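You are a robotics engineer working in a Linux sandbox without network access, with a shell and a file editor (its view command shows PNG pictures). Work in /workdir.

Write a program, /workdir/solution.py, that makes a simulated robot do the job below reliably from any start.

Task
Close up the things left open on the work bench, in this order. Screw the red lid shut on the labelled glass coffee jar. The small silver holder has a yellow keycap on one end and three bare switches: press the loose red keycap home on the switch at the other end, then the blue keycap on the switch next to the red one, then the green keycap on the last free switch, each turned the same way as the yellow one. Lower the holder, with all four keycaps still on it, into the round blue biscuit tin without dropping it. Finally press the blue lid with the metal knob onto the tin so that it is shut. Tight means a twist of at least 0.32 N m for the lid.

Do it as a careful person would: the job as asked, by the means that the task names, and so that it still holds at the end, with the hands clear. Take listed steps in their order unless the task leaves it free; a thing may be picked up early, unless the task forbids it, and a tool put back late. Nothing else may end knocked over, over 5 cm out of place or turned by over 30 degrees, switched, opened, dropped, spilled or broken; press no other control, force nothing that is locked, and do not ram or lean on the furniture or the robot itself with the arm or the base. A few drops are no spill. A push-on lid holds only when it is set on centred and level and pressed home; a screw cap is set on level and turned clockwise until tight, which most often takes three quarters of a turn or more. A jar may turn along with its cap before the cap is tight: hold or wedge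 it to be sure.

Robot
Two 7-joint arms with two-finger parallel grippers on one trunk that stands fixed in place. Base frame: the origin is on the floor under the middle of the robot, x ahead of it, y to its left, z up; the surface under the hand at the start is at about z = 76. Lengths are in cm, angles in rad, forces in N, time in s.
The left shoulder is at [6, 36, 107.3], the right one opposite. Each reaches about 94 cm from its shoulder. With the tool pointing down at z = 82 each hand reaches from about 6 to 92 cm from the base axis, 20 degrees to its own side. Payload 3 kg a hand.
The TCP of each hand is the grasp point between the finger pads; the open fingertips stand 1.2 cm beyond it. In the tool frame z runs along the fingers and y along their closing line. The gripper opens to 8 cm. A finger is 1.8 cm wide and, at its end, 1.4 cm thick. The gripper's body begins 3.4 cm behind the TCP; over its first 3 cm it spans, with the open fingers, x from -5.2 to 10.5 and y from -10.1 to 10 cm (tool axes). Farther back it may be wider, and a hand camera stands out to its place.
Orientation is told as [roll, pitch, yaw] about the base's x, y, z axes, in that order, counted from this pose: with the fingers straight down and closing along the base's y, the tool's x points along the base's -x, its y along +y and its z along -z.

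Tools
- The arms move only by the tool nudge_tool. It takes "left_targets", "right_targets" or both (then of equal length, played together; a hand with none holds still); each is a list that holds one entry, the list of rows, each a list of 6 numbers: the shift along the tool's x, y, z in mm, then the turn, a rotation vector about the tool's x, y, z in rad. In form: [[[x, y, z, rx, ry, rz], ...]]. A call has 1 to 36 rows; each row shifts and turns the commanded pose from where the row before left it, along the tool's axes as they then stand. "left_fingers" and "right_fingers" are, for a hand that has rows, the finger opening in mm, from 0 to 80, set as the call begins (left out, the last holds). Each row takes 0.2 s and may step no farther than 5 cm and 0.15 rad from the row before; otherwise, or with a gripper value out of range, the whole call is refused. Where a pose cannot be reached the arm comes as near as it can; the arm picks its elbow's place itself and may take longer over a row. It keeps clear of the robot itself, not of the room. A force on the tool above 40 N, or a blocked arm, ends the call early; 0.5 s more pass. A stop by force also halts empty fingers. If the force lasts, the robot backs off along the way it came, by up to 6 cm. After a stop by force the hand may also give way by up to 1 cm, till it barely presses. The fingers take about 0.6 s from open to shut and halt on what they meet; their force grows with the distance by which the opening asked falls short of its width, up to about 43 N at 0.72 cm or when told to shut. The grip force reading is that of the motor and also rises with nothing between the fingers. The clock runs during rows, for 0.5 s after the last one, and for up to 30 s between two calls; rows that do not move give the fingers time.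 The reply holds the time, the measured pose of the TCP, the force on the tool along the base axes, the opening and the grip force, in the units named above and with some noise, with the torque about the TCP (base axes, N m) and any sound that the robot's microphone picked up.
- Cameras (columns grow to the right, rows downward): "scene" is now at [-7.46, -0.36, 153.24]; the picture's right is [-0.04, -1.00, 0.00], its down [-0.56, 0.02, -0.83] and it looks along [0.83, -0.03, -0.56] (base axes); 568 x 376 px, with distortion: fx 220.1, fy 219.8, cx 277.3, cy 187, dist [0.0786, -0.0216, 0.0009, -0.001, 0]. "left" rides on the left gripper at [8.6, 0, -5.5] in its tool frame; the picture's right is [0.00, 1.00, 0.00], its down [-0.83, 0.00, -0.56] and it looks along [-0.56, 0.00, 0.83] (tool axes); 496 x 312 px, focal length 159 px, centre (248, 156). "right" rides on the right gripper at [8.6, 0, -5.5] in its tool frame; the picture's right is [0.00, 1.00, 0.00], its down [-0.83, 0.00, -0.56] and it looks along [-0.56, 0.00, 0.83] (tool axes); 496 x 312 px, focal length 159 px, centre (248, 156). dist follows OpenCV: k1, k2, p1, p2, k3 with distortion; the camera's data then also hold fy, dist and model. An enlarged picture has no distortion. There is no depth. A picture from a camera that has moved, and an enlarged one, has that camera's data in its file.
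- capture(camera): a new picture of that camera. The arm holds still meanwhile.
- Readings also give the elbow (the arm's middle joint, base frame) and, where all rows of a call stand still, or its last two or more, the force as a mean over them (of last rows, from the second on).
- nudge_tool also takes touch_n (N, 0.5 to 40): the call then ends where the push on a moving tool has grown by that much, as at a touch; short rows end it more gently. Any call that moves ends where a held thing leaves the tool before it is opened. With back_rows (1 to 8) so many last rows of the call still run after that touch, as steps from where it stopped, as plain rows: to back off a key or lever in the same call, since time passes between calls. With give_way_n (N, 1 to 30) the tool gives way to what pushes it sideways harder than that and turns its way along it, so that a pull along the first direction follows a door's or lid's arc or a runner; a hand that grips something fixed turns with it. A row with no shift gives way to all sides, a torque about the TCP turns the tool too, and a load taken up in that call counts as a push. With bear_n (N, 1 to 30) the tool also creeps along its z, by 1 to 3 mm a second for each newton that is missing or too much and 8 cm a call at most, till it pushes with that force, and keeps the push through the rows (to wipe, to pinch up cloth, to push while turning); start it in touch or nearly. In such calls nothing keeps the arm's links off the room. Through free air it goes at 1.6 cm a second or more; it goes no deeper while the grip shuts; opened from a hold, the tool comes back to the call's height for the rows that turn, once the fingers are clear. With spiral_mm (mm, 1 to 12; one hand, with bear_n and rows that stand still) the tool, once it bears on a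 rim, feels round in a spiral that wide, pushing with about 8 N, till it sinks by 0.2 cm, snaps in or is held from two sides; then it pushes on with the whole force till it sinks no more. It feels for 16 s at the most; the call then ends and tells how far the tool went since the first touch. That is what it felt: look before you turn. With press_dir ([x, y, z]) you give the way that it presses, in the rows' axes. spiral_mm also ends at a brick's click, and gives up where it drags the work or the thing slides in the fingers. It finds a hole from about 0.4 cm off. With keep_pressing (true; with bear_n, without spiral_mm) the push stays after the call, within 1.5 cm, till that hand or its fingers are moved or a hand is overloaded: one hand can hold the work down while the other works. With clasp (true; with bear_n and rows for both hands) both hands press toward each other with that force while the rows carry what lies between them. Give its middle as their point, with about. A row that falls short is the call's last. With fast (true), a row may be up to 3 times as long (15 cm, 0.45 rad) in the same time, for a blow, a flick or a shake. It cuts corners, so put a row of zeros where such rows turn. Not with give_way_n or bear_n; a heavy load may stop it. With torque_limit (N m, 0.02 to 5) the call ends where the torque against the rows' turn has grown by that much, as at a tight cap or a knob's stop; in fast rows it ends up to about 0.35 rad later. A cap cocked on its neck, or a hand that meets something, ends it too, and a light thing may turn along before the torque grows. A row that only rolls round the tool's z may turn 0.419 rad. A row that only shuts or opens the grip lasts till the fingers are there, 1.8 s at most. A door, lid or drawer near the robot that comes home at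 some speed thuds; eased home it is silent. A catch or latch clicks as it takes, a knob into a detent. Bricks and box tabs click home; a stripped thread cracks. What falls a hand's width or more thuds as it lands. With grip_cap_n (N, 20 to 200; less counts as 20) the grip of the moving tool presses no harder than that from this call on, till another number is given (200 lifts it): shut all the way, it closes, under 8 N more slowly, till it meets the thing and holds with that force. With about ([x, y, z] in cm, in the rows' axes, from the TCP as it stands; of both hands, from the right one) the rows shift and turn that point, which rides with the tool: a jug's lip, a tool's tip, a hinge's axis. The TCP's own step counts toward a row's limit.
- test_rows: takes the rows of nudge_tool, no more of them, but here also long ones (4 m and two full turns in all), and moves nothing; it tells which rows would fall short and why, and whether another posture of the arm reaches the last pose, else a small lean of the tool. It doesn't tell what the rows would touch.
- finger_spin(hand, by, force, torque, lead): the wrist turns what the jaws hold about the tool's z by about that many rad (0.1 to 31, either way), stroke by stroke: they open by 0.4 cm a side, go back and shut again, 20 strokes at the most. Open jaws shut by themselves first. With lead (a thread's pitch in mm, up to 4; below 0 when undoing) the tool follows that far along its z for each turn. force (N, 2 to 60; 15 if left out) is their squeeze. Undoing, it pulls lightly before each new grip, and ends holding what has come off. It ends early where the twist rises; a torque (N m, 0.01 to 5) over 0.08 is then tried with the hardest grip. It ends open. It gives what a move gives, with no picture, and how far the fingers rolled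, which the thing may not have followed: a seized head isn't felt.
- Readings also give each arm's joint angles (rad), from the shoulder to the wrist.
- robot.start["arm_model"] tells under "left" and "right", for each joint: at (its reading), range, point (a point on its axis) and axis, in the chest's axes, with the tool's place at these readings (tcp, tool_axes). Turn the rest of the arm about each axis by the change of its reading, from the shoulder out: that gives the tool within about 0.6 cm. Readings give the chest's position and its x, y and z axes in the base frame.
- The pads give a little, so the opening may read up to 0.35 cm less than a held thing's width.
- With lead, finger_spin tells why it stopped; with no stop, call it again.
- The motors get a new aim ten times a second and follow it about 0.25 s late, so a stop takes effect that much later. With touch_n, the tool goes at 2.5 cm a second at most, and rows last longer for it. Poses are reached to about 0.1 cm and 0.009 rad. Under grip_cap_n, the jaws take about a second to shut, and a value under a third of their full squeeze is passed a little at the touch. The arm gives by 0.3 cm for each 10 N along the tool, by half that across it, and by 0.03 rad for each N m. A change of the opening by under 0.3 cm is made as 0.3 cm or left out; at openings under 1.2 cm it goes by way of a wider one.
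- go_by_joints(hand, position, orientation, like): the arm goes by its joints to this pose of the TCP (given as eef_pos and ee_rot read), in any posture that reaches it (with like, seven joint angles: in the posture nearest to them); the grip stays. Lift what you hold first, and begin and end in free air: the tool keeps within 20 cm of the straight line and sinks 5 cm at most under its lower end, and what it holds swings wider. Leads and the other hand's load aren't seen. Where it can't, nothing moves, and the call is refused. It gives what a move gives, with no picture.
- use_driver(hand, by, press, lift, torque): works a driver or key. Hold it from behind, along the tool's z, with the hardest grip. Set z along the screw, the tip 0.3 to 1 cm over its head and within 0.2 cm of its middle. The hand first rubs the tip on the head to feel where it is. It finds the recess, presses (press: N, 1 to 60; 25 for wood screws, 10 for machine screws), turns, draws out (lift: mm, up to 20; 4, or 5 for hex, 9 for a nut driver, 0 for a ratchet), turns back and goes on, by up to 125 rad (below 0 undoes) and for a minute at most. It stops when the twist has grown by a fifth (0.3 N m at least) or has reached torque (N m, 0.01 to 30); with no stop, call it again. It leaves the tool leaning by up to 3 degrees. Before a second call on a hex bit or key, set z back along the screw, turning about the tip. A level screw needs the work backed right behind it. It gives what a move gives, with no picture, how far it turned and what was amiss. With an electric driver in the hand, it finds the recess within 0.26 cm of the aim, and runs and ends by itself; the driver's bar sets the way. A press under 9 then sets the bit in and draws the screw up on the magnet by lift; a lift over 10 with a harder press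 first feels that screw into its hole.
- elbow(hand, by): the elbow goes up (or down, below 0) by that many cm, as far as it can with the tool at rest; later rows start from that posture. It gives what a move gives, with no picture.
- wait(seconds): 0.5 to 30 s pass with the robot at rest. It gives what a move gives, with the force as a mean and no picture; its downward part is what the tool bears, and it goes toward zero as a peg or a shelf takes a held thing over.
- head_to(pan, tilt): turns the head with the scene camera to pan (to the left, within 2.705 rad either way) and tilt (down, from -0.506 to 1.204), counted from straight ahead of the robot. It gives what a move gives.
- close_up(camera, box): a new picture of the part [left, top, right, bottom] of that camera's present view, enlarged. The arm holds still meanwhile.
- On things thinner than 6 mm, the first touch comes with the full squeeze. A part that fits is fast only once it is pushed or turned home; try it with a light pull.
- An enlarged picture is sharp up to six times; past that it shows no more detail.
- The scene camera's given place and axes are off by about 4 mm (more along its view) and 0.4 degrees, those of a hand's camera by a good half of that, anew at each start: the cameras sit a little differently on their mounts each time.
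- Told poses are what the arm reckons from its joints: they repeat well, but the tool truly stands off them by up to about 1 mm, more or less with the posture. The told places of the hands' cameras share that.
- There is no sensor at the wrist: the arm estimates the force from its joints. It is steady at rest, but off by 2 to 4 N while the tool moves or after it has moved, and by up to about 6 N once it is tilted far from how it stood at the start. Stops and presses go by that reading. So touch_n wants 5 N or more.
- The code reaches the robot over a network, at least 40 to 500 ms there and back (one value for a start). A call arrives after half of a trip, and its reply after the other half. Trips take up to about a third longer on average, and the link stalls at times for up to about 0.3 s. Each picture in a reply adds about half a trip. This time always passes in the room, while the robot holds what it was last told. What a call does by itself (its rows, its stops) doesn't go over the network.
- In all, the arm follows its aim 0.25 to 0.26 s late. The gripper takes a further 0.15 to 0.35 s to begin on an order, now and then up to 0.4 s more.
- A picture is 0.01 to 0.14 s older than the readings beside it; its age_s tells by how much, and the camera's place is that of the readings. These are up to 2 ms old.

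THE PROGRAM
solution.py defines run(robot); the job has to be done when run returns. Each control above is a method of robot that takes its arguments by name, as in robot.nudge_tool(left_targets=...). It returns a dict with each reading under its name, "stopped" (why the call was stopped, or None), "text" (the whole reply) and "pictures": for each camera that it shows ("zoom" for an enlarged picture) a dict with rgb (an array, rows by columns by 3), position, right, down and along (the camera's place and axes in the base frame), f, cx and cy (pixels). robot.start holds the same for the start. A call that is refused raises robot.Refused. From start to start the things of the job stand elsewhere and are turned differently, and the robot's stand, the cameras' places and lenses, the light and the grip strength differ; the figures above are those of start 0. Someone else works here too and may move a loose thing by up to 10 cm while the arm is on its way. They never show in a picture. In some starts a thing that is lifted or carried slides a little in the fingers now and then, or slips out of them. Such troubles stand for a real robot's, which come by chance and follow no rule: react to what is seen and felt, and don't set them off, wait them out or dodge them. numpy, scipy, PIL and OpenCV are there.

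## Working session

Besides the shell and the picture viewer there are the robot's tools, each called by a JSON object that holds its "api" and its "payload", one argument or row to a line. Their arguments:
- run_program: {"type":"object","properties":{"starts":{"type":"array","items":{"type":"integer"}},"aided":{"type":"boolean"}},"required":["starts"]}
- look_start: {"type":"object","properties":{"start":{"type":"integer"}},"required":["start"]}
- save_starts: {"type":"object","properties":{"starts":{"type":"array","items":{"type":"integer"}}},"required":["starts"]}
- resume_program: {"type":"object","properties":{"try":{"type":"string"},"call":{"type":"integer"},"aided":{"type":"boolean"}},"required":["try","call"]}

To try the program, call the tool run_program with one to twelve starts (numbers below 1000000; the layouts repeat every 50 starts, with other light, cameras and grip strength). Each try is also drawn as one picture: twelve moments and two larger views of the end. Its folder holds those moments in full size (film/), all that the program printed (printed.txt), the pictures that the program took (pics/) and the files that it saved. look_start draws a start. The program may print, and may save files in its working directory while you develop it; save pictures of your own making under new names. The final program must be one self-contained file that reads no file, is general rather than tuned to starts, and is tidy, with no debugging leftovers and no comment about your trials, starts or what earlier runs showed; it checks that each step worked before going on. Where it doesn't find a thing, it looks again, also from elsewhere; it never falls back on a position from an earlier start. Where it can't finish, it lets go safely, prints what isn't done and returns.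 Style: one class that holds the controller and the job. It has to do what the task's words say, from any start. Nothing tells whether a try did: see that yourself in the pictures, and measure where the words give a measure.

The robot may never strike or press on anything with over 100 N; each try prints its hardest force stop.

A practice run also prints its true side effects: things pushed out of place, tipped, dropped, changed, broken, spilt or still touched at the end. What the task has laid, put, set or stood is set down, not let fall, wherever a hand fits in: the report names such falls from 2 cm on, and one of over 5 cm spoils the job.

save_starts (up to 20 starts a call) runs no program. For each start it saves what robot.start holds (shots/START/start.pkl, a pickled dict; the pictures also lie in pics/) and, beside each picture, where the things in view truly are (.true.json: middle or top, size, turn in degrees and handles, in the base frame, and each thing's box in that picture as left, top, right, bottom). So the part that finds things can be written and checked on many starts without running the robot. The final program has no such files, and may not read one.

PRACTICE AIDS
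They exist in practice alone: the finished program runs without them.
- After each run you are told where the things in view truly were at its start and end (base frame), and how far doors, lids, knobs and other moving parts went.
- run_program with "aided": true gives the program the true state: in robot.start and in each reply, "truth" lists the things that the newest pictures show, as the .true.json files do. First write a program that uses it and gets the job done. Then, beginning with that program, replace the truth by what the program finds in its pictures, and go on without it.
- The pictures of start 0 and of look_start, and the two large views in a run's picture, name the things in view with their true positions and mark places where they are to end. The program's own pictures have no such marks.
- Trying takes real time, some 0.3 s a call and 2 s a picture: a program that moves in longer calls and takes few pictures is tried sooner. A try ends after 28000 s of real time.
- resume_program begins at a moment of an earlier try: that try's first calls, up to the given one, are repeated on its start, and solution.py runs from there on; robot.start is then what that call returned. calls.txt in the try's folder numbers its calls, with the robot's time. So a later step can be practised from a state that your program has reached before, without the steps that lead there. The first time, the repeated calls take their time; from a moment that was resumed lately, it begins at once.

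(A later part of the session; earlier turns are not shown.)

```bash
cd /workdir; ls; ls runs | tail -30; wc -l parts/*.py; ls runs/038_start163*/ | head -30
```

```text
__pycache__
build.sh
cal.pkl
cal.py
cal2.pkl
chk.py
data.py
dev.py
dev_old.py
ed.py
ev.py
ev2.py
ev3.py
ev4.py
ev5.py
ev6.py
ev7.py
ev8.py
ev9.py
ident.py
job.py
kin.py
lab.py
lab2.py
lab3.py
last.sh
let.py
let2.py
lg.sh
lib.py
mont.py
mp.py
parts
parts_aided_v1
pics
rect.py
runs
shots
sm.sh
sn.py
sol_aided.py
sol_dev.py
solution.py
start0
tinclear.py
tr.py
vis0.py
vp.py
vs.sh
vw.py
036_start21
036_start23
036_start25
036_start4
036_start5
036_start6
036_start7
036_start8
037_start12
037_start13
037_start16
037_start18
037_start19
037_start20
037_start22
037_start24
037_start26
037_start27
037_start8
037_start9
038_start1005
038_start102
038_start163
038_start20016
038_start214
038_start28
038_start29
038_start300009
038_start51
038_start57
  127 parts/00_head.py
  303 parts/05_pictures.py
  146 parts/10_arms.py
  276 parts/20_plan.py
  199 parts/30_jar.py
  107 parts/40_caps.py
  122 parts/50_tin.py
  227 parts/60_eyes.py
   54 parts/90_job.py
 1561 total
calls.txt
film
film.png
log.txt
map031.pkl
p003_left_w_survey.pkl
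p005_left_w_survey.pkl
p007_left_w_survey.pkl
p009_left_w_survey.pkl
p011_left_w_survey.pkl
p013_left_w_survey.pkl
p017_right_w_survey.pkl
p019_right_w_survey.pkl
p021_right_w_survey.pkl
p023_right_w_survey.pkl
p025_right_w_survey.pkl
p027_right_w_survey.pkl
p031_left_z_jar.pkl
p035_right_w_low.pkl
p037_right_w_low.pkl
p039_right_w_low.pkl
p041_right_w_low.pkl
p045_left_w_low.pkl
p047_left_w_low.pkl
p050_left_w_low.pkl
p053_left_w_low.pkl
p055_left_z_holder.pkl
p056_left_z_readlegend.pkl
p058_left_z_redlid.pkl
p064_left_z_jar.pkl
```

```bash
cd /workdir; cat parts/00_head.py parts/10_arms.py parts/20_plan.py
```

```text
"""Screw the coffee jar shut, fit three keycaps, pack their holder into the tin and shut the tin.

Lengths are in cm and angles in rad, in the base frame.
A pose of a hand is [x, y, z, yaw, pitch, roll]; a positive pitch raises the camera's side.
A place of a thing is [x, y, z of its underside, yaw].
A grip is a hand's pose on a thing: (shift along its x, height over its underside, yaw, pitch).
"""
from contextlib import contextmanager, suppress
from itertools import combinations, product, takewhile

import cv2
import numpy as np
from scipy import ndimage
from scipy.optimize import least_squares
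from scipy.spatial import ConvexHull
from scipy.spatial.transform import Rotation

PI = np.pi
HANDS = ('left', 'right')
SIDE = {'left': 1, 'right': -1}
OTHER = {'left': 'right', 'right': 'left'}
DOWN = np.diag([-1.0, 1.0, -1.0])
UP = np.array([0, 0, 1.0, 0, 0, 0])
TURN = np.array([0, 0, 0, 1.0, 0, 0])

# The robot.
TIP = 1.2                           # fingertips beyond the TCP
WRIST_BACK, WRIST_OUT = 20.7, 8.8   # the wrist, behind the TCP and off the tool's axis
STRETCH = 69.5                      # most that is asked between shoulder and wrist
TWIST = (-3.4, 2.0)                 # used range of the last joint
PARKING = {hand: np.array([33, 56 * SIDE[hand], 108, 0, 0, 0]) for hand in HANDS}
SIDE_POSTURE = np.array([0.34, 0.46, -0.19, 2.0, -2.46, 0.91, -0.34])

# The things.
TABLE = 76.0
CAPS = ('red keycap', 'blue keycap', 'green keycap')
SWITCH = {'red keycap': -3.9, 'blue keycap': -1.3, 'green keycap': 1.3, 'yellow keycap': 3.9}
CAP_SEAT, CAP_HEIGHT = 2.0, 0.95    # a fitted keycap's underside over the holder's; its height
SWITCH_TOP, DECK = 1.92, 1.6        # heights on the holder
ON_SIDE = 1.81                      # the tilt of a keycap that lies on one of its sloping sides
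TIPPING = (-0.3, 0.8)               # the hand's pitches between which it tips such a keycap over
SKEWS = (0, 0.18, -0.18, 0.35, -0.35)   # how far off square the fingers may meet a keycap
LEANS = (0, -0.4, 0.6)              # the hand's pitches at a keycap; leaning, it reaches farther
JAR_RIM, JAR_WAIST, LID_SEAT = 16.3, 6.3, 14.35
TIN_FLOOR, TIN_RIM, TIN_SEAT = 0.4, 8.5, 7.05
CLUTTER_HEIGHT, OVER_ALL = 4.0, 20.0
# Upright cylinders that enclose each thing: (shift along its x, radius, height).
BULK = {'jar': [(0, 4.0, 13.0), (0, 3.3, 16.8)],
        'red lid': [(0, 3.3, 2.6)],
        'tin': [(0, 9.8, TIN_RIM)],
        'blue lid': [(0, 10.1, 1.8), (0, 1.1, 3.4)],
        'holder': [(x, 2.6, 2.95) for x in (-4.4, -2.2, 0, 2.2, 4.4)],
        **{cap: [(0, 1.15, 1.0)] for cap in CAPS}}
# How each thing is taken: finger opening in mm, least and most gap when held, height to look from.
HANDLING = {'jar': (80, 6.0, 6.8, 7.0), 'red lid': (80, 6.0, 6.8, 8.0),
            'blue lid': (46, 1.7, 2.3, 8.0), 'holder': (58, 3.8, 4.45, 7.0),
            **{cap: (28, 0.9, 2.5, 4.5) for cap in CAPS}}

# The grid of the map of the bench.
MAP_X, MAP_Y, CELL = (25.0, 105.0), (-60.0, 80.0), 0.5


class Trouble(Exception):
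    """A step did not go as planned."""


def wrap(angle):
    return (angle + PI) % (2 * PI) - PI


def heading(yaw):
    return np.array([np.cos(yaw), np.sin(yaw), 0.0])


def tool_axes(pose):
    return Rotation.from_euler('ZXY', [pose[3], pose[5], pose[4]]).as_matrix() @ DOWN


def pose_on(place, grip):
    shift, height, yaw, pitch = grip
    return np.r_[place[:3] + shift * heading(place[3]) + [0, 0, height], place[3] + yaw, pitch, 0]


def low_grip(shift, gap, yaw, pitch):
    """The grip that leaves a gap between the fingertips and the level of the thing's underside."""
    return shift, gap + TIP * np.cos(pitch) + 0.9 * np.sin(abs(pitch)), yaw, pitch


def squared(name, grip):
    """The grip that results: a keycap turns square to the fingers as they shut."""
    shift, height, yaw, pitch = grip
    return shift, height, round(2 * yaw / PI) * PI / 2 if name in CAPS else yaw, pitch


def ring(radius, z, count=16):
    angles = np.arange(count) * 2 * PI / count
    return np.c_[radius * np.cos(angles), radius * np.sin(angles), np.full(count, float(z))]


def between(start, end, step, turn):
    """Evenly spaced poses from after start up to end."""
    change = end - start
    count = max(1, np.linalg.norm(change[:3]) / step, np.linalg.norm(change[3:]) / turn)
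    count = int(np.ceil(count - 1e-6))
    return [start + change * (i + 1) / count for i in range(count)]


def hand_points(opening):
    """Points on the hand's outline in the tool frame, at a finger opening in mm."""
    half = opening / 20
    fingers = product((-0.9, 0.9), (-1, 1), ((0, TIP), (1.4, TIP), (2.0, -1.0), (2.7, -3.4)))
    points = [(x, side * (half + out), z) for x, side, (out, z) in fingers]
    for y in np.linspace(-10.2, 10.2, 13):
        thick = 3.2 - 0.9 * (y / 10.2) ** 2
        points += [(side * x, y, z) for side in (-1, 1)
                   for x, z in ((1.8, -3.4), (thick, -5.0), (thick, -10.0))]
    points += product([-5.2], (-1.8, 0, 1.8), (-4.4, -9.0))
    points += [(x, y, z) for y in (-1.2, 1.2)
               for x, z in ((9.0, -4.6), (7.2, -6.0), (11.0, -6.6), (5.0, -8.0))]
    return np.vstack([points, ring(5.3, -11.0), ring(5.3, -15.0)])


# The wrist housing: outward from the shoulder, to the left, and toward the fingers.
WRIST_POINTS = np.array([(5.3 * np.sin(a), y, 5.3 * np.cos(a))
                         for a in np.linspace(-1.5, 1.5, 7) for y in np.linspace(-12, 5.5, 6)])


class BenchJob:
    """Controller and job."""

    def __init__(self, robot):
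        self.robot = robot
        self.state = dict(robot.start)
        model, chest = robot.start['arm_model'], np.array(robot.start['chest position'])
        self.shoulder = {hand: chest + model[hand]['point'][0] for hand in HANDS}
        self.aim = {hand: self.measured(hand) for hand in HANDS}
        self.opening = dict.fromkeys(HANDS, 80)
        self.held = dict.fromkeys(HANDS)        # (name, grip, where it was taken from)
        self.parked = dict.fromkeys(HANDS, False)
        self.bracing = None                     # the hand that lies sideways at the jar
        self.places = {}                        # where each free-standing thing is
        self.fitted = []                        # keycaps pressed home so far
        self.lid_on = False
        self.tilt = dict.fromkeys(BULK, 0.0)    # of a keycap that has toppled; None if it lies anyhow
        self.packed = False
        self.snaps = 0                          # heard so far
        self.overviews = 0
        self.pinched_at = 0.0                   # the held keycap's offset along the tool's x
        self.jar_moved = np.zeros(4)            # by the robot
        self.legend_turn = 0.0                  # of the yellow keycap on the holder
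        self.clutter = self.table_edge = np.full((2, 2), 99.0)      # distance maps
        self.cast = {hand: np.zeros(3, np.float32) for hand in HANDS}
        self.mount_error = {hand: np.zeros(6) for hand in HANDS}
        self.mount = {}                         # each camera's place and axes in its tool's frame
        for hand in HANDS:
            picture, axes = robot.start['pictures'][hand], tool_axes(self.aim[hand])
            self.mount[hand] = axes.T @ (picture['position'] - self.aim[hand][:3]), axes.T @ camera_axes(picture)

    # ---------------------------------------------------------------- arms

    def call(self, name, **arguments):
        reply = getattr(self.robot, name)(**arguments)
        self.state.update(reply)
        self.snaps += sum(line.startswith('heard') and ('snap' in line or 'click' in line)
                          for line in reply['text'].splitlines())
        return reply

    def gap(self, hand):
        return self.state[hand + '_finger_gap']

    def azimuth(self, hand, point):
        return np.arctan2(point[1] - self.shoulder[hand][1], point[0] - self.shoulder[hand][0])

    def unwound(self, hand, pose):
        """The same pose, with its yaw counted as the last joint has to reach it."""
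        pose = np.array(pose, float)
        middle = self.azimuth(hand, pose) + SIDE[hand] * np.mean(TWIST)
        pose[3] = middle + wrap(pose[3] - middle)
        return pose

    def measured(self, hand):
        turned = Rotation.from_euler('xyz', self.state[hand + '_ee_rot'])
        yaw, roll, pitch = turned.as_euler('ZXY')
        return self.unwound(hand, [*self.state[hand + '_eef_pos'], yaw, pitch, roll])

    def error(self, hand):
        error = self.aim[hand] - self.measured(hand)
        error[3:] = wrap(error[3:])
        return error

    def follow(self, hand, path, step=4.0, turn=0.13, rest=0, fingers=None, **options):
        """Go straight through the poses of the path; False if the robot stopped the move."""
        if fingers is not None:
            self.opening[hand] = fingers
            options[hand + '_fingers'] = fingers
        self.parked[hand] = False
        rows, now = [], self.aim[hand].copy()
        for goal in path:
            goal = self.unwound(hand, goal)
            if np.abs(goal - now).max() < 1e-6:
                continue
            for pose in between(now, goal, step, turn):
                axes = tool_axes(now)
                twist = Rotation.from_matrix(axes.T @ tool_axes(pose)).as_rotvec()
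                rows.append([*(10 * axes.T @ (pose - now)[:3]).tolist(), *twist.tolist()])
                now = pose
        rows += [[0.0] * 6] * max(rest, int(not rows))
        for first in range(0, len(rows), 36):
            targets = {hand + '_targets': [rows[first:first + 36]]}
            if self.call('nudge_tool', **targets, **options)['stopped']:
                self.aim[hand] = self.measured(hand)
                return False
        self.aim[hand] = now
        return True

    def move(self, hand, *path, **options):
        """A move through free air, which has to arrive with its load."""
        arrived = self.follow(hand, path, **options)
        self.check_hold(hand)
        if not arrived or np.linalg.norm(self.error(hand)[:3]) > 0.8:
            self.aim[hand] = self.measured(hand)
            raise Trouble(f'the {hand} hand did not get where it was sent')

    def settle(self, hand, limit=0.06, tries=3):
        """Take out what is left between the hand's aim and its measured pose."""
        for _ in range(tries):
            aim, error = self.aim[hand].copy(), self.error(hand)
            if np.linalg.norm(error[:3] * [1, 1, 0.5]) < limit and np.linalg.norm(error[3:]) < 0.009:
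                break
            self.move(hand, aim + 0.6 * error)
            self.aim[hand] = aim

    def set_fingers(self, hand, opening, rest=2):
        return self.follow(hand, [], fingers=opening, rest=rest)

    def lower(self, hand, z, step=0.25, touch=6):
        """Go down to z or to a touch; gives the height reached."""
        goal = self.aim[hand].copy()
        goal[2] = z
        self.follow(hand, [goal], step=step, touch_n=touch)
        return self.measured(hand)[2]

    def press(self, hand, depths, snaps):
        """Push down from a touch by these depths in turn until more snaps are heard, then ease off."""
        touch = self.aim[hand].copy()
        touch[2] = self.measured(hand)[2]
        for depth in depths:
            if self.snaps == snaps:
                self.follow(hand, [touch - depth * UP], step=0.1, rest=2)
        touch[2] = self.measured(hand)[2]
        self.follow(hand, [touch], step=0.2)
        return self.snaps > snaps

    def is_gripping(self, hand, name):
        _, least, most, _ = HANDLING[name]
        return least < self.gap(hand) < most and self.state[hand + '_grasp_force'] > 2.5

    def check_hold(self, hand):
        if self.held[hand] and not self.is_gripping(hand, self.held[hand][0]):
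            raise Trouble(f'the {self.held[hand][0]} slipped')

    def raise_elbow(self, hand):
        """Bring the elbow back up if it has drifted sideways."""
        across = heading(self.azimuth(hand, self.aim[hand]) + PI / 2)
        if abs((self.state[hand + '_elbow'] - self.shoulder[hand]) @ across) > 9:
            self.call('elbow', hand=hand, by=25)

    def park(self, hand):
        """Take a hand out of the way, to its own side."""
        if not self.parked[hand]:
            self.travel(hand, PARKING[hand], alone=False)
            self.parked[hand] = True

    # ------------------------------------------------------------ planning

    def nearer_hand(self, place):
        return min(HANDS, key=lambda hand: np.linalg.norm(place[:3] - self.shoulder[hand]))

    def wrist(self, hand, pose):
        """The wrist's position at this pose, and the way from there out to the tool's axis."""
        along = tool_axes(pose)[:, 2]
        behind = pose[:3] - WRIST_BACK * along
        out = behind - self.shoulder[hand]
        out -= (out @ along) * along
        out /= np.linalg.norm(out)
        return behind - WRIST_OUT * out, out

    def slack(self, hand, pose):
        """How much reach is to spare at a pose; below 0 if the arm is not to go there."""
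        wrist, out = self.wrist(hand, pose)
        axes = tool_axes(pose)
        twist = SIDE[hand] * np.arctan2(-out @ axes[:, 1], -out @ axes[:, 0])
        spare_twist = (TWIST[1] - TWIST[0]) / 2 - abs(wrap(twist - np.mean(TWIST)))
        distance = np.linalg.norm(wrist - self.shoulder[hand])
        apart = np.linalg.norm((pose - PARKING[OTHER[hand]])[:2])
        return min(STRETCH - distance, distance - 22, 12 * spare_twist, apart - 30)

    @staticmethod
    def map_value(values, points):
        cells = (points[..., :2] - [MAP_X[0], MAP_Y[0]]) / CELL
        return ndimage.map_coordinates(values, np.moveaxis(cells, -1, 0), order=1, mode='nearest')

    def clearance(self, points, ignore=()):
        """The least distance from the points to the things and the clutter on the bench."""
        above = points[:, 2] - TABLE - CLUTTER_HEIGHT
        least = np.maximum(self.map_value(self.clutter, points), above).min()
        for name, place in self.places.items():
            if name in ignore:
                continue
            for shift, radius, height in BULK[name]:
                offset = points - place[:3] - shift * heading(place[3])
                beside = np.hypot(offset[:, 0], offset[:, 1]) - radius
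                least = min(least, np.maximum(beside, offset[:, 2] - height).min())
        return least

    def wrist_points(self, hand, pose):
        wrist, out = self.wrist(hand, pose)
        along = tool_axes(pose)[:, 2]
        return wrist + WRIST_POINTS @ np.array([out, np.cross(out, along), along])

    def arm_points(self, hand, pose, opening):
        return np.vstack([pose[:3] + hand_points(opening) @ tool_axes(pose).T,
                          self.wrist_points(hand, pose)])

    @staticmethod
    def footprint(name, place):
        return np.vstack([place[:3] + shift * heading(place[3]) + ring(radius * part, 0, 20)
                          for shift, radius, _ in BULK[name] for part in (1, 0.6, 0.2)])

    def merit(self, hand, pose, name):
        """How well a hand can work at a pose on the named thing; below 0 if it cannot."""
        slack = self.slack(hand, pose)
        if slack < 0:
            return slack
        ignore = [name]
        if name in CAPS and pose[2] > TABLE + DECK + 0.7 and abs(np.sin(pose[3] - self.places['holder'][3])) < 0.3:
            ignore.append('holder')     # the fingers straddle the row of switches
        room = self.clearance(self.arm_points(hand, pose, HANDLING[name][0]), ignore) - 0.45
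        return room if room < 0 else min(room, 1.5) + 0.3 * min(slack, 6)

    def is_clear(self, hand, pose, opening):
        """Whether the arm and its load can pass through a pose."""
        points, margin = self.arm_points(hand, pose, opening), 1.0
        if self.held[hand]:
            name, (shift, height, yaw, _), _ = self.held[hand]
            centre = pose[:3] - shift * heading(pose[3] - yaw) - [0, 0, height]
            points, margin = np.vstack([points, self.footprint(name, np.r_[centre, pose[3] - yaw])]), 0.4
        return self.clearance(points) > margin and self.slack(hand, pose) > -1.5

    def travel(self, hand, goal, alone=True, **options):
        """Go to a pose: an empty hand passes over everything, a load stays as low as it can."""
        if alone:
            self.park(OTHER[hand])
        self.raise_elbow(hand)
        start, goal = self.aim[hand].copy(), self.unwound(hand, goal)
        opening = max(self.opening[hand], options.get('fingers', 0))
        lead, heights = [], np.array([0, 1, 2, 3.5, 5, 7, 10, 14, 18, 22])
        if not self.held[hand] and np.linalg.norm((goal - start)[:2]) > 6:
            heights += max(0, TABLE + OVER_ALL - max(start[2], goal[2]))
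        if self.held[hand] and goal[2] > start[2] + 1:
            poses = between(start, np.r_[goal[:2], start[2], goal[3:]], 1.0, 0.1)
            poses = list(takewhile(lambda pose: self.is_clear(hand, pose, opening), poses))
            lead = poses[-3:-2]
        for first in [*lead, start]:
            across = np.cross((goal - first)[:3], [0, 0, 1])
            across = np.r_[across / (np.linalg.norm(across) + 1e-6), 0, 0, 0]
            for more, detour in product(heights, (0, 4, -4, 8, -8, 13, -13)):
                path = [first.copy(), (first + goal) / 2 + detour * across, goal.copy()]
                for pose in path:
                    levels = np.arange(max(first[2], goal[2]) + more, pose[2], -1.0)
                    pose[2] = next((z for z in levels if self.slack(hand, np.r_[pose[:2], z, pose[3:]]) > -1), pose[2])
                poses = [path[0], *between(path[0], path[1], 1.5, 0.15),
                         *between(path[1], path[2], 1.5, 0.15)]
                if all(self.is_clear(hand, pose, opening) for pose in poses):
                    return self.move(hand, first, *path, goal, **options)
        raise Trouble(f'no clear way for the {hand} hand')

    def grips(self, name):
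        """The (merit, hand, grip) by which a thing can be taken where it is, best first."""
        place = self.places[name]
        if name in CAPS:
            turns = (0, 2) if self.tilt[name] == ON_SIDE else range(4)
            gap = DECK - SWITCH_TOP if place[2] > TABLE + 1 else 0
            grips = [low_grip(0, gap, turn * PI / 2 + skew, pitch)
                     for turn in turns for skew in SKEWS for pitch in LEANS]
        elif name == 'holder':
            grips = [low_grip(shift, 0.55, yaw, pitch)
                     for shift in (0, -2.2, 2.2) for yaw in (0, PI) for pitch in (0, 0.26, -0.26)]
        else:
            height = {'red lid': 2.0, 'jar': LID_SEAT + 1.75, 'blue lid': 3.2}[name]
            grips = [(0, height, yaw, 0) for yaw in np.arange(24) * PI / 12]
        options = [(self.merit(hand, pose_on(place, grip), name), hand, grip)
                   for hand in HANDS for grip in grips]
        return self.ranked(name, options)

    @staticmethod
    def ranked(name, options, least=0.0):
        """The workable (merit, hand, grip), best first; plain grips count for more."""
        def rank(option):
            merit, _, (shift, _, yaw, pitch) = option
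            askew = 1.5 * abs(np.sin(yaw)) + 0.5 * abs(np.sin(2 * yaw)) if name in CAPS else 0
            return 0.2 * abs(shift) + abs(pitch) * (8 if name in CAPS else 1) + askew - merit

        return sorted((option for option in options if option[0] >= least), key=rank)

    @contextmanager
    def imagined(self, name, place):
        """Plan as if a thing stood at another place."""
        before = dict(self.places)
        self.places[name] = place
        try:
            yield
        finally:
            self.places = before

    def is_free(self, name, place, margin=1.0):
        points = self.footprint(name, place)
        return (self.map_value(self.table_edge, points).min() > 2
                and self.clearance(points, [name]) > margin)

    def free_places(self, name, start, turns=(0,)):
        """Free places for a thing on the table, the nearest to start first."""
        steps = np.arange(-24, 25, 1.5)
        changes = np.array(list(product(steps, steps, [0], turns)))
        effort = np.hypot(changes[:, 0], changes[:, 1]) + 3 * np.abs(changes[:, 3])
        for change in changes[np.argsort(effort)][:2500]:
            place = np.r_[start[:2], TABLE, start[3]] + change
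            if self.is_free(name, place, 2.5 if name in CAPS else 1.2):
                yield place

    # ------------------------------------------------------------ handling

    def fetch(self, name, choose):
        """Take a thing once a look from over it confirms its place; choose() gives (hand, grip)."""
        opening, _, _, hover = HANDLING[name]
        for count in range(12):
            hand, grip = choose()
            expected, tilt = self.places[name].copy(), self.tilt[name]
            self.travel(hand, pose_on(expected, grip) + hover * UP, fingers=opening, rest=2)
            self.look(hand, name)
            change = self.places[name] - expected
            if (np.linalg.norm(change[:3]) < 1.2 and abs(wrap(change[3])) < 0.2 and self.tilt[name] == tilt
                    and self.merit(hand, pose_on(self.places[name], grip), name) > -0.25):
                if self.take(hand, name, grip):
                    if name not in CAPS or tilt != 0 or grip[3] or count > 4 or self.sits_well(hand, grip):
                        return hand, squared(name, grip)
                    self.put_back(hand)
                self.look(hand, name)
        raise Trouble(f'the {name} cannot be taken')

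    def take(self, hand, name, grip):
        """Go down on a thing from the hovering pose and grip it; back there if that fails."""
        pose = pose_on(self.places[name], grip)
        over = pose.copy()
        over[2] = self.aim[hand][2]
        self.move(hand, over)
        short = 0.35 if name in CAPS else 0.0
        if self.lower(hand, pose[2] + short, step=0.45, touch=9) < pose[2] + short + 0.3:
            self.settle(hand)
            if name in CAPS:
                self.pinch_keycap(hand, name, pose)
            else:
                self.set_fingers(hand, 0, rest=5)
            if self.is_gripping(hand, name):
                self.held[hand] = (name, squared(name, grip), self.places.pop(name))
                return True
            self.set_fingers(hand, HANDLING[name][0], rest=3)
        self.move(hand, over, step=1.2, rest=1)
        return False

    def pinch_keycap(self, hand, cap, pose):
        """A keycap tapers and holds only at its lowest edge: pinch it lightly, tips on the ground."""
        self.set_fingers(hand, 19.5)
        for depth in (0.3, 0.55, 0.8):
            self.follow(hand, [pose - depth * UP], step=0.12, rest=1)
            if self.error(hand)[2] < -0.12:
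                break
        pose = pose.copy()
        pose[2] = self.measured(hand)[2] - 0.04
        self.follow(hand, [pose], rest=1)
        for opening in (14.5, 11, 7.5) if self.tilt[cap] is None else (14.5,):
            if not self.is_gripping(hand, cap) or opening == 14.5:
                self.set_fingers(hand, opening, rest=3)
        self.pinched_at = (self.measured(hand) - pose)[:3] @ heading(pose[3])
        self.follow(hand, [pose + 0.55 * UP], step=0.25, rest=2)

    def sits_well(self, hand, grip):
        """A keycap shifts when it is pinched askew, and stays put once it lies flat against one pad."""
        if abs(np.sin(2 * grip[2])) > 0.1:
            return False
        quality, slide, roll = self.keycap_in_hand(hand)
        return quality > 0.55 and abs(roll) > 0.05 and abs(slide) < 0.15

    def put_back(self, hand):
        _, grip, place = self.held[hand]
        self.lower(hand, self.aim[hand][2] - 0.4, step=0.15)
        self.let_go(hand, np.r_[place[:3], self.aim[hand][3] - grip[2]])

    def open_hand(self, hand, place=None):
        """Open the fingers; what they held is then taken to be at the place given."""
        (name, _, origin), self.held[hand] = self.held[hand], None
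        if place is not None:
            self.places[name] = place
        if name == 'jar':
            self.jar_moved[:2] += (place - origin)[:2]
        self.set_fingers(hand, HANDLING[name][0], rest=3)

    def let_go(self, hand, place=None):
        self.open_hand(hand, place)
        self.move(hand, self.aim[hand] + 4.0 * UP, step=1.2, rest=1)

    def set_down(self, hand, place):
        """Carry the held thing low over the table to a place, and stand it there."""
        name, grip, _ = self.held[hand]
        pose = pose_on(place, grip)
        self.travel(hand, pose + 0.5 * UP, step=1.5, turn=0.1)
        self.lower(hand, pose[2] + (0.05 if name in CAPS else -0.4), step=0.15)
        self.let_go(hand, place)

    def relocate(self, name, good, turns=(0,), wanted=None):
        """Move a thing to the free place, nearest to its own or to wanted(), at which good() holds."""
        plan = {}

        def choose():
            options = self.grips(name)
            origin = wanted() if wanted else self.places[name]
            for place in self.free_places(name, origin, turns) if options else ():
                with self.imagined(name, place):
                    if not good():
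                        continue
                for _, hand, grip in options:
                    if self.merit(hand, pose_on(place, squared(name, grip)), name) >= 0:
                        plan['place'] = place
                        return hand, grip
            raise Trouble(f'no way to move the {name} to a better place')

        hand, grip = self.fetch(name, choose)
        self.set_down(hand, plan['place'])
        self.look(hand, name)

    def make_room(self, wish, things=('jar',)):
        """If just one of these things keeps a wish from holding, stand it aside."""
        for name in things:
            if name in self.places and not wish():
                with self.imagined(name, np.r_[0, 0, TABLE, 0]):
                    possible = wish()
                if possible:
                    self.relocate(name, wish)
```

```bash
cd /workdir; cat parts/30_jar.py parts/40_caps.py parts/50_tin.py parts/90_job.py
```

```text
    # ------------------------------------------------------------- the jar

    def close_jar(self):
        if not self.lid_on:
            hand = self.put_lid_on()
            self.run_lid_down(hand)
        self.tighten_lid()

    def put_lid_on(self):
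        """Take the red lid and slip it over the jar's neck."""
        def choose():
            over_jar = np.r_[self.places['jar'][:2], TABLE + 20]
            for _, hand, grip in self.grips('red lid'):
                if self.slack(hand, np.r_[over_jar, self.azimuth(hand, over_jar), 0, 0]) > 0:
                    return hand, grip
            raise Trouble('no hand reaches both the red lid and the jar')

        hand, grip = self.fetch('red lid', choose)
        for attempt in range(8):
            if attempt % 2 == 0:
                self.look_into_jar(hand)
                offset = self.lid_offset(hand)
            jar = self.places['jar']
            yaw = self.azimuth(hand, jar) + max(SIDE[hand] * np.array(TWIST)) - 0.3
            nudge = 0.14 * heading(attempt * PI / 4 + yaw) * (attempt % 2)
            rim = np.r_[jar[:3] + nudge + [0, 0, JAR_RIM + grip[1]], yaw, 0, 0]
            rim[:3] -= tool_axes(rim) @ offset
            self.travel(hand, rim + 0.9 * UP, step=2.5)
            self.settle(hand)
            seat = rim[2] - JAR_RIM + LID_SEAT
            reached = self.lower(hand, seat - 0.3, touch=5)
            if reached > seat + 0.6:
                reached = self.coax_lid(hand, seat)
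            self.check_hold(hand)
            if reached < seat + 0.6:
                return hand
            self.move(hand, self.aim[hand] + 1.0 * UP, step=0.5)
        raise Trouble('the red lid does not go over the neck')

    def look_into_jar(self, hand):
        """Find the jar's mouth with the hand's camera straight over it."""
        for _ in range(4):
            jar = self.places['jar'].copy()
            views = [np.r_[jar[:3] + 7 * heading(yaw) + [0, 0, JAR_RIM + 5.5], yaw, 0, 0]
                     for yaw in self.aim[hand][3] + np.arange(-12, 12) * PI / 12]
            views = [self.unwound(hand, view) for view in views if self.slack(hand, view) > 0]
            if not views:
                raise Trouble('the jar is out of reach')
            self.travel(hand, max(views, key=lambda view: view[3]), step=3, rest=2)
            self.look(hand, 'jar')
            if np.linalg.norm(self.places['jar'][:2] - jar[:2]) < 1.5:
                return
        raise Trouble('the jar is not where it was seen')

    def coax_lid(self, hand, seat):
        """Turn the lid to and fro under a light push, so that it drops off the rim."""
        pose = self.aim[hand] - 0.15 * UP
        self.follow(hand, [pose, pose - 0.6 * TURN, pose - 0.05 * TURN], turn=0.08)
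        if self.error(hand)[2] < -0.09:
            return self.measured(hand)[2]
        return self.lower(hand, seat - 0.3, touch=5)

    def run_lid_down(self, hand):
        """Turn the lid clockwise through the wrist's range, pushing so that the jar stays."""
        pose = self.aim[hand].copy()
        pose[2] = self.measured(hand)[2] - 0.45
        end = pose - 0.3 * UP
        end[3] = self.azimuth(hand, pose) + min(SIDE[hand] * np.array(TWIST)) + 0.65
        self.follow(hand, [pose], step=0.15)
        if self.error(hand)[2] > -0.15:
            raise Trouble('the red lid does not rest on the jar')
        before = self.measured(hand)[2]
        self.follow(hand, [end], turn=0.14)
        end = self.aim[hand].copy()
        end[2] = self.measured(hand)[2]
        if end[2] > before - 0.08:
            self.follow(hand, [pose + 0.3 * UP], turn=0.14)
            raise Trouble('the thread does not take the red lid')
        self.follow(hand, [end], step=0.2)
        self.lid_on = True
        self.places['jar'] = np.r_[end[:2], TABLE, 0]
        self.let_go(hand)

    def side_pose(self, place, approach):
        """The pose of a hand that holds the jar's waist, coming level along approach."""
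        return np.r_[place[:3] - heading(approach) + [0, 0, JAR_WAIST], approach + PI, 1.5, 0]

    def plan_brace(self, hand):
        """The nearest place where the other hand can hold the jar while this one turns the lid."""
        helper, jar = OTHER[hand], self.places['jar']
        for place in [jar, *self.free_places('jar', jar)]:
            if not 62 < np.linalg.norm((place[:3] - self.shoulder[helper])[:2]) < 86:
                continue
            for swing in (0.35, 0.55, 0.15):
                approach = self.azimuth(helper, place) + SIDE[helper] * swing
                pose = self.side_pose(place, approach)
                body = np.vstack([hand_points(80), ring(5.3, -20), ring(5.3, -26)])
                body = pose[:3] + body @ tool_axes(pose).T
                lane = np.vstack([body - back * heading(approach) for back in (0, 2.5, 5, 7.5)])
                if self.clearance(lane, ['jar']) < 0.5:
                    continue
                for yaw in (approach, approach + PI):
                    ends = [np.r_[place[:3] + [0, 0, JAR_RIM], yaw + end, 0, 0] for end in (-0.5, 0.5)]
                    if all(self.slack(hand, end) > 0 for end in ends):
                        return place, approach, yaw
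        return None

    def tighten_lid(self):
        """Hold the jar with one hand and turn the lid with the other until it is tight."""
        plan = {}

        def choose():
            jar = self.places['jar']
            for hand in sorted(HANDS, key=lambda h: np.linalg.norm(jar[:3] - self.shoulder[h])):
                options = [grip for _, h, grip in self.grips('jar') if h == hand]
                plan['brace'] = options and self.plan_brace(hand)
                if plan['brace']:
                    stays = plan['brace'][0] is jar
                    plan['stays'] = stays
                    yaw = plan['brace'][2] + 0.5 - jar[3]
                    return hand, min(options, key=lambda grip: abs(wrap(grip[2] - yaw)))
            raise Trouble('no room to hold the jar')

        hand, grip = self.fetch('jar', choose)
        place, approach, yaw = plan['brace']
        if plan['stays']:
            place = self.held[hand][2]
        else:
            pose = pose_on(place, grip)
            self.travel(hand, pose + 0.7 * UP, step=1.5)
            self.lower(hand, pose[2] - 0.4, step=0.15)
            self.check_hold(hand)
        self.open_hand(hand, place)
        first = np.r_[self.aim[hand][:3], yaw + 0.5, 0, 0]
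        self.move(hand, first)
        self.brace_jar(OTHER[hand], place, approach)
        self.twist_tight(hand, self.aim[hand].copy())
        self.release_jar()
        self.move(hand, self.aim[hand] + 4 * UP)
        self.return_jar()

    def brace_jar(self, hand, place, approach):
        pose = self.side_pose(place, approach)
        back = pose - np.r_[7.5 * heading(approach), 0, 0, 0]
        posture = SIDE_POSTURE.copy()
        posture[0] -= SIDE[hand] * self.azimuth(hand, place)
        highs = [back - np.r_[away * heading(approach), 0, 0, 0] + up * UP
                 for away, up in ((10, 17), (6, 15), (16, 17), (10, 22), (20, 22))]
        parking = self.aim[hand].copy(), self.state[hand + '_joint angles']
        self.swing_to(hand, highs, posture)
        self.bracing = (hand, back, self.aim[hand].copy(), *parking)
        self.move(hand, back + 7 * UP, fingers=80)
        if not self.follow(hand, [back, pose], step=0.5, touch_n=12):
            raise Trouble('the hand met something on its way to the jar')
        self.set_fingers(hand, 0, rest=5)
        if not 6.9 < self.gap(hand) < 7.8:
            raise Trouble('the jar is not held at its waist')

    def swing_to(self, hand, poses, posture):
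        """Change the arm's posture in free air, going to the first pose that it can."""
        for pose in poses:
            angles = Rotation.from_matrix(tool_axes(pose) @ DOWN).as_euler('xyz')
            with suppress(self.robot.Refused):
                self.call('go_by_joints', hand=hand, position=pose[:3].tolist(),
                          orientation=angles.tolist(), like=[float(q) for q in posture])
                self.aim[hand] = self.measured(hand)
                return
        raise Trouble(f'the {hand} arm cannot change its posture')

    def twist_tight(self, hand, first):
        """Turn stroke by stroke until the twist stops the hand twice running."""
        for _ in range(10):
            self.set_fingers(hand, 0, rest=4)
            if not 6.0 < self.gap(hand) < 6.9:
                raise Trouble('the red lid is not between the fingers')
            end, stops = first - TURN, []
            while len(stops) < 4 and not self.follow(hand, [end], turn=0.04, torque_limit=0.7):
                stops.append(self.aim[hand][3])
                if len(stops) > 1 and stops[-2] - stops[-1] < 0.15:
                    self.set_fingers(hand, 80, rest=3)
                    return
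            self.set_fingers(hand, 80, rest=3)
            self.move(hand, first)
        raise Trouble('the red lid does not come tight')

    def release_jar(self):
        hand, back, high, parking, posture = self.bracing
        self.set_fingers(hand, 80, rest=4)
        if self.aim[hand][2] < back[2] + 6:
            self.follow(hand, [back, back + 7 * UP], step=1.5)
        self.follow(hand, [high])
        self.swing_to(hand, [parking + up * UP for up in (0, 3, -3, 6)], posture)
        self.bracing, self.parked[hand] = None, True

    def return_jar(self):
        """Stand the jar back where it was found, if it had to be moved from there."""
        if np.linalg.norm(self.jar_moved) > 2.0:
            self.relocate('jar', lambda: True, wanted=lambda: self.places['jar'] - self.jar_moved)

    # --------------------------------------------------------- the keycaps

    def seat(self, cap):
        """The place of a keycap once it is home on its switch."""
        holder = self.places['holder']
        return np.r_[holder[:3] + SWITCH[cap] * heading(holder[3]) + [0, 0, CAP_SEAT],
                     holder[3] + self.legend_turn]

    def fitting_grips(self, cap):
        """The (merit, hand, grip) that can set a keycap on its switch, fingers across the row."""
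        grips = [(0, TIP, yaw - self.legend_turn, 0) for yaw in (0, PI)]
        options = [(self.merit(hand, pose_on(self.seat(cap), grip), cap), hand, grip)
                   for hand in HANDS for grip in grips]
        return [option for option in options if option[0] >= 0]

    def useful_grips(self, cap, least=0.0):
        """The grips that take a keycap where it lies and can then fit it or tip it up, best first."""
        place, options = self.places[cap], []
        if self.tilt[cap] == 0:
            for (merit, hand, grip), (more, other, fitting) in product(self.grips(cap), self.fitting_grips(cap)):
                if hand == other and abs(wrap(grip[2] - fitting[2])) < PI / 4 and not grip[3]:
                    options.append((min(merit, more), hand, grip))
        elif self.tilt[cap]:
            for hand, turn in product(HANDS, (0, 2) if self.tilt[cap] == ON_SIDE else range(4)):
                grips = [low_grip(0, 0, turn * PI / 2, pitch) for pitch in TIPPING[::1 if turn else -1]]
                if np.cos(place[3] + turn * PI / 2 - self.azimuth(hand, place)) < 0.4:
                    merit = min(self.merit(hand, pose_on(place, grip), cap) for grip in grips)
                    options.append((merit, hand, grips[0]))
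        return self.ranked(cap, options, least)

    def holder_is_handy(self, least=0.0):
        loose = [cap for cap in CAPS if cap not in self.fitted]
        return (all(any(option[0] >= least for option in self.fitting_grips(cap)) for cap in loose)
                and any(option[0] >= least for option in self.packing_grips()))

    def arrange_holder(self):
        """Bring the holder to where all that is left to do on it can be done."""
        if not self.holder_is_handy():
            self.make_room(lambda: bool(self.grips('holder')))
            self.relocate('holder', lambda: self.holder_is_handy(1.3), turns=np.arange(-3, 4) * PI / 6)

    def fit_keycap(self, cap):
        def choose():
            options = self.useful_grips(cap)
            if not options:
                raise Trouble(f'the {cap} lies awkwardly')
            return options[0][1:]

        for _ in range(12):
            self.inspect(cap)
            if self.places[cap][2] < TABLE + 1:
                self.arrange_holder()
            self.make_room(lambda: bool(self.useful_grips(cap)))
            if not self.useful_grips(cap):
                self.make_room(lambda: bool(self.grips(cap)), ('jar', 'holder', *(set(CAPS) - {cap})))
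                self.relocate(cap, lambda: self.tilt[cap] is None or bool(self.useful_grips(cap, 1.0)),
                              turns=np.arange(-4, 4) * PI / 4)
                continue
            hand, grip = self.fetch(cap, choose)
            if self.tilt[cap]:
                self.tip_keycap(hand, grip)
            elif self.put_on_switch(hand, cap, grip):
                self.fitted.append(cap)
                del self.places[cap]
                return
        raise Trouble(f'the {cap} does not snap on')

    def tip_keycap(self, hand, grip):
        """Roll a toppled keycap over by a quarter turn: from its top to its side, from there upright."""
        place = self.held[hand][2]
        pose = pose_on(place, low_grip(0, 0, grip[2], sum(TIPPING) - grip[3]))
        self.move(hand, self.aim[hand] + 0.7 * UP, pose + 1.2 * UP, step=0.5, turn=0.08)
        self.lower(hand, pose[2] + 0.1, step=0.15)
        self.let_go(hand, place)

    def put_on_switch(self, hand, cap, grip):
        """Lay the held keycap on its switch and press it home with the shut fingers."""
        self.hover_over_switch(hand, cap, grip)
        quality, slide, _ = self.keycap_in_hand(hand)
        pose, snaps = pose_on(self.seat(cap), grip), self.snaps
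        pose[:3] += heading(pose[3]) * (slide if quality > 0.55 and abs(slide) > 0.2 else self.pinched_at)
        self.move(hand, pose + 0.6 * UP, step=1.0, rest=1)
        self.settle(hand, limit=0.04, tries=6)
        self.follow(hand, [pose - 0.25 * UP], step=0.15, rest=1)
        self.held[hand], self.places[cap] = None, self.seat(cap) - [0, 0, CAP_SEAT - SWITCH_TOP, 0]
        self.set_fingers(hand, 26, rest=3)
        top = pose_on(self.seat(cap), (0, CAP_HEIGHT + TIP, *grip[2:]))
        self.move(hand, np.r_[self.aim[hand][:2], top[2] + 0.8, self.aim[hand][3:]], step=1.0)
        self.move(hand, top + 0.8 * UP, fingers=0, rest=4)
        self.follow(hand, [top - 0.1 * UP], step=0.15, rest=1)
        home = self.press(hand, (0.5, 0.8, 1.1), snaps)
        self.move(hand, top + 2.5 * UP, step=1.0)
        return home

    def hover_over_switch(self, hand, cap, grip):
        for _ in range(4):
            expected = self.seat(cap)
            pose = pose_on(expected, grip)
            if self.merit(hand, pose, cap) < -0.25:
                raise Trouble('the holder stands awkwardly')
            self.travel(hand, pose + 1.6 * UP, step=1.5, turn=0.1, rest=2)
            self.look(hand, 'holder')
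            change = self.seat(cap) - expected
            if np.linalg.norm(change[:2]) < 1.0 and abs(wrap(change[3])) < 0.2:
                return
        raise Trouble('the holder is not where it was seen')

    # ------------------------------------------------------------- the tin

    def packing_pose(self, yaw):
        """The hand's pose with the holder's edge on the tin's floor.

        The palm is wider than the tin, so the hand rolls until one end of it dips inside,
        and it pitches so that the camera clears the rim.
        """
        tin = self.places['tin']
        centre = tin[:3] - 1.8 * heading(yaw) + 3.6 * heading(yaw + PI / 2)
        return np.r_[centre + [0, 0, TIN_FLOOR + 2.6], yaw, 0.26, 0.385]

    def best_packing(self, hand):
        """The (merit, pose) of the best way for a hand into the tin."""
        options = []
        for yaw in np.arange(24) * PI / 12:
            pose = self.packing_pose(yaw)
            level = pose * [1, 1, 1, 1, 1, 0] + 10 * UP
            room = min(self.clearance(self.wrist_points(hand, pose)),
                       self.clearance(self.arm_points(hand, pose, 58), ['tin', 'holder']))
            slack = min(self.slack(hand, pose), self.slack(hand, level))
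            options.append((min(room - 1.5, 0.5 * slack), pose))
        return max(options, key=lambda option: option[0])

    def packing_grips(self):
        """The (merit, hand, grip) by which the holder can be taken and lowered into the tin."""
        options = []
        for hand, yaw in product(HANDS, (0, PI)):
            grip = (-1.2 * np.cos(yaw), 2.0, yaw, 0.26)
            tin = self.places['tin']
            if np.linalg.norm((tin[:3] - self.shoulder[hand])[:2]) < 78:
                options.append((self.merit(hand, pose_on(self.places['holder'], grip), 'holder'),
                                hand, grip))
        return self.ranked('holder', options)

    def look_into_tin(self, hand):
        for _ in range(3):
            tin = self.places['tin'].copy()
            views = [np.r_[tin[:3] + 4 * heading(yaw) + [0, 0, TIN_RIM + 13], yaw, 0, 0]
                     for yaw in np.arange(12) * PI / 6]
            views = [self.unwound(hand, view) for view in views]
            view = max(views, key=lambda view: min(self.slack(hand, view), 3)
                       - abs(view[3] - self.aim[hand][3]))
            self.travel(hand, view, rest=2)
            seen = self.look(hand, 'tin')
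            if np.linalg.norm(self.places['tin'][:2] - tin[:2]) < 1.5:
                return seen
        raise Trouble('the tin is not where it was seen')

    def holder_is_in_tin(self):
        """Whether all four keycaps are to be seen inside the tin."""
        view = self.look_into_tin(self.nearer_hand(self.places['tin']))
        inside = self.places['tin'][:3] + [0, 0, TIN_FLOOR + CAP_SEAT + CAP_HEIGHT]
        return all(0.6 < blob(view, hue(cap), inside, 9.3)[0] < 8 for cap in SWITCH)

    def pack_holder(self):
        if self.holder_is_in_tin():
            self.packed = True
            self.places.pop('holder', None)
            return
        if self.packed:
            raise Trouble('the holder does not show its four keycaps in the tin')
        self.arrange_holder()

        def choose():
            options = self.packing_grips()
            if not options:
                raise Trouble('the holder stands awkwardly')
            return options[0][1:]

        hand, grip = self.fetch('holder', choose)
        for _ in range(3):
            tin = self.places['tin'].copy()
            merit, pose = self.best_packing(hand)
            if merit < -0.7:
                raise Trouble('the tin is out of reach')
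            outward = np.r_[heading(pose[3] + PI / 2), 0, 0, 0]
            entry = pose - 0.9 * outward + 5.0 * UP
            over = entry - 1.0 * outward + 4.6 * UP
            self.travel(hand, over * [1, 1, 1, 1, 1, 0], step=2, turn=0.1, rest=2)
            self.look(hand, 'tin')
            if np.linalg.norm(self.places['tin'][:2] - tin[:2]) < 0.25:
                break
        self.move(hand, over, turn=0.08)
        self.settle(hand)
        self.follow(hand, [entry, pose - 0.6 * UP], step=0.3, touch_n=6)
        self.check_hold(hand)
        if self.measured(hand)[2] > pose[2] + 0.8:
            self.follow(hand, [entry, over], step=1.0)
            self.move(hand, over * [1, 1, 1, 1, 1, 0])
            raise Trouble('the holder did not get down to the floor of the tin')
        self.held[hand] = None
        self.packed = True
        for opening in (44, 50):
            self.set_fingers(hand, opening, rest=3)
        self.move(hand, entry, over, step=1.0)
        self.move(hand, over * [1, 1, 1, 1, 0, 0] + 2 * UP)
        self.pack_holder()

    def shut_tin(self):
        def choose():
            tin = self.places['tin']
            for _, hand, grip in self.grips('blue lid'):
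                if self.merit(hand, pose_on(np.r_[tin[:2], TABLE + TIN_SEAT, 0], grip), 'blue lid') > 0.5:
                    return hand, grip
            raise Trouble('no hand reaches both the blue lid and the tin')

        self.look_into_tin(choose()[0])
        hand, grip = self.fetch('blue lid', choose)
        search = [np.zeros(3)] + [radius * heading(angle * 2 * PI / count)
                                  for radius, count in ((0.2, 6), (0.4, 10)) for angle in range(count)]
        for nudge in search:
            seat = pose_on(np.r_[self.places['tin'][:3] + nudge + [0, 0, TIN_SEAT], 0], grip)
            self.travel(hand, seat + 2.4 * UP, step=2)
            self.settle(hand)
            snaps = self.snaps
            if self.lower(hand, seat[2] - 0.2, step=0.2) < seat[2] + 0.45 and self.press(hand, (0.4, 0.8), snaps):
                self.let_go(hand)
                return
            self.move(hand, self.aim[hand] + 2.0 * UP, step=0.7)
        raise Trouble('the blue lid does not go onto the tin')

    # ------------------------------------------------------------- the job

    def recover(self):
        """Stand down what is held, let go and rise clear."""
        if self.bracing:
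            self.release_jar()
        for hand in HANDS:
            if self.held[hand]:
                name, _, origin = self.held[hand]
                try:
                    self.check_hold(hand)
                    self.set_down(hand, next(self.free_places(name, origin), origin))
                except Trouble:
                    self.held[hand] = None
                    self.places.setdefault(name, origin)
            if not self.parked[hand]:
                self.set_fingers(hand, max(self.opening[hand], min(80, 10 * self.gap(hand) + 12)), rest=3)
                pose = self.aim[hand].copy()
                pose[2] = max(pose[2], TABLE + 22)
                self.follow(hand, [pose, pose * [1, 1, 1, 1, 0, 0]], step=2)

    def attempt(self, step, tries):
        for count in range(tries):
            try:
                if count:
                    self.recover()
                    self.look_around()
                step()
                return True
            except (Trouble, self.robot.Refused) as why:
                print('trouble:', why)
        return False

    def run(self):
        steps = [('finding the things', self.survey, 2),
                 ('screwing the jar shut', self.close_jar, 6),
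                 *[(f'fitting the {cap}', lambda cap=cap: self.fit_keycap(cap), 12) for cap in CAPS],
                 ('lowering the holder into the tin', self.pack_holder, 6),
                 ('shutting the tin', self.shut_tin, 6),
                 ('standing the jar back', self.return_jar, 3)]
        while steps and self.attempt(*steps[0][1:]):
            print('done:', steps.pop(0)[0])
        self.attempt(self.finish, 2)
        for name, _, _ in steps:
            print('not done:', name)

    def finish(self):
        self.recover()
        for hand in HANDS:
            self.park(hand)


def run(robot):
    BenchJob(robot).run()
```

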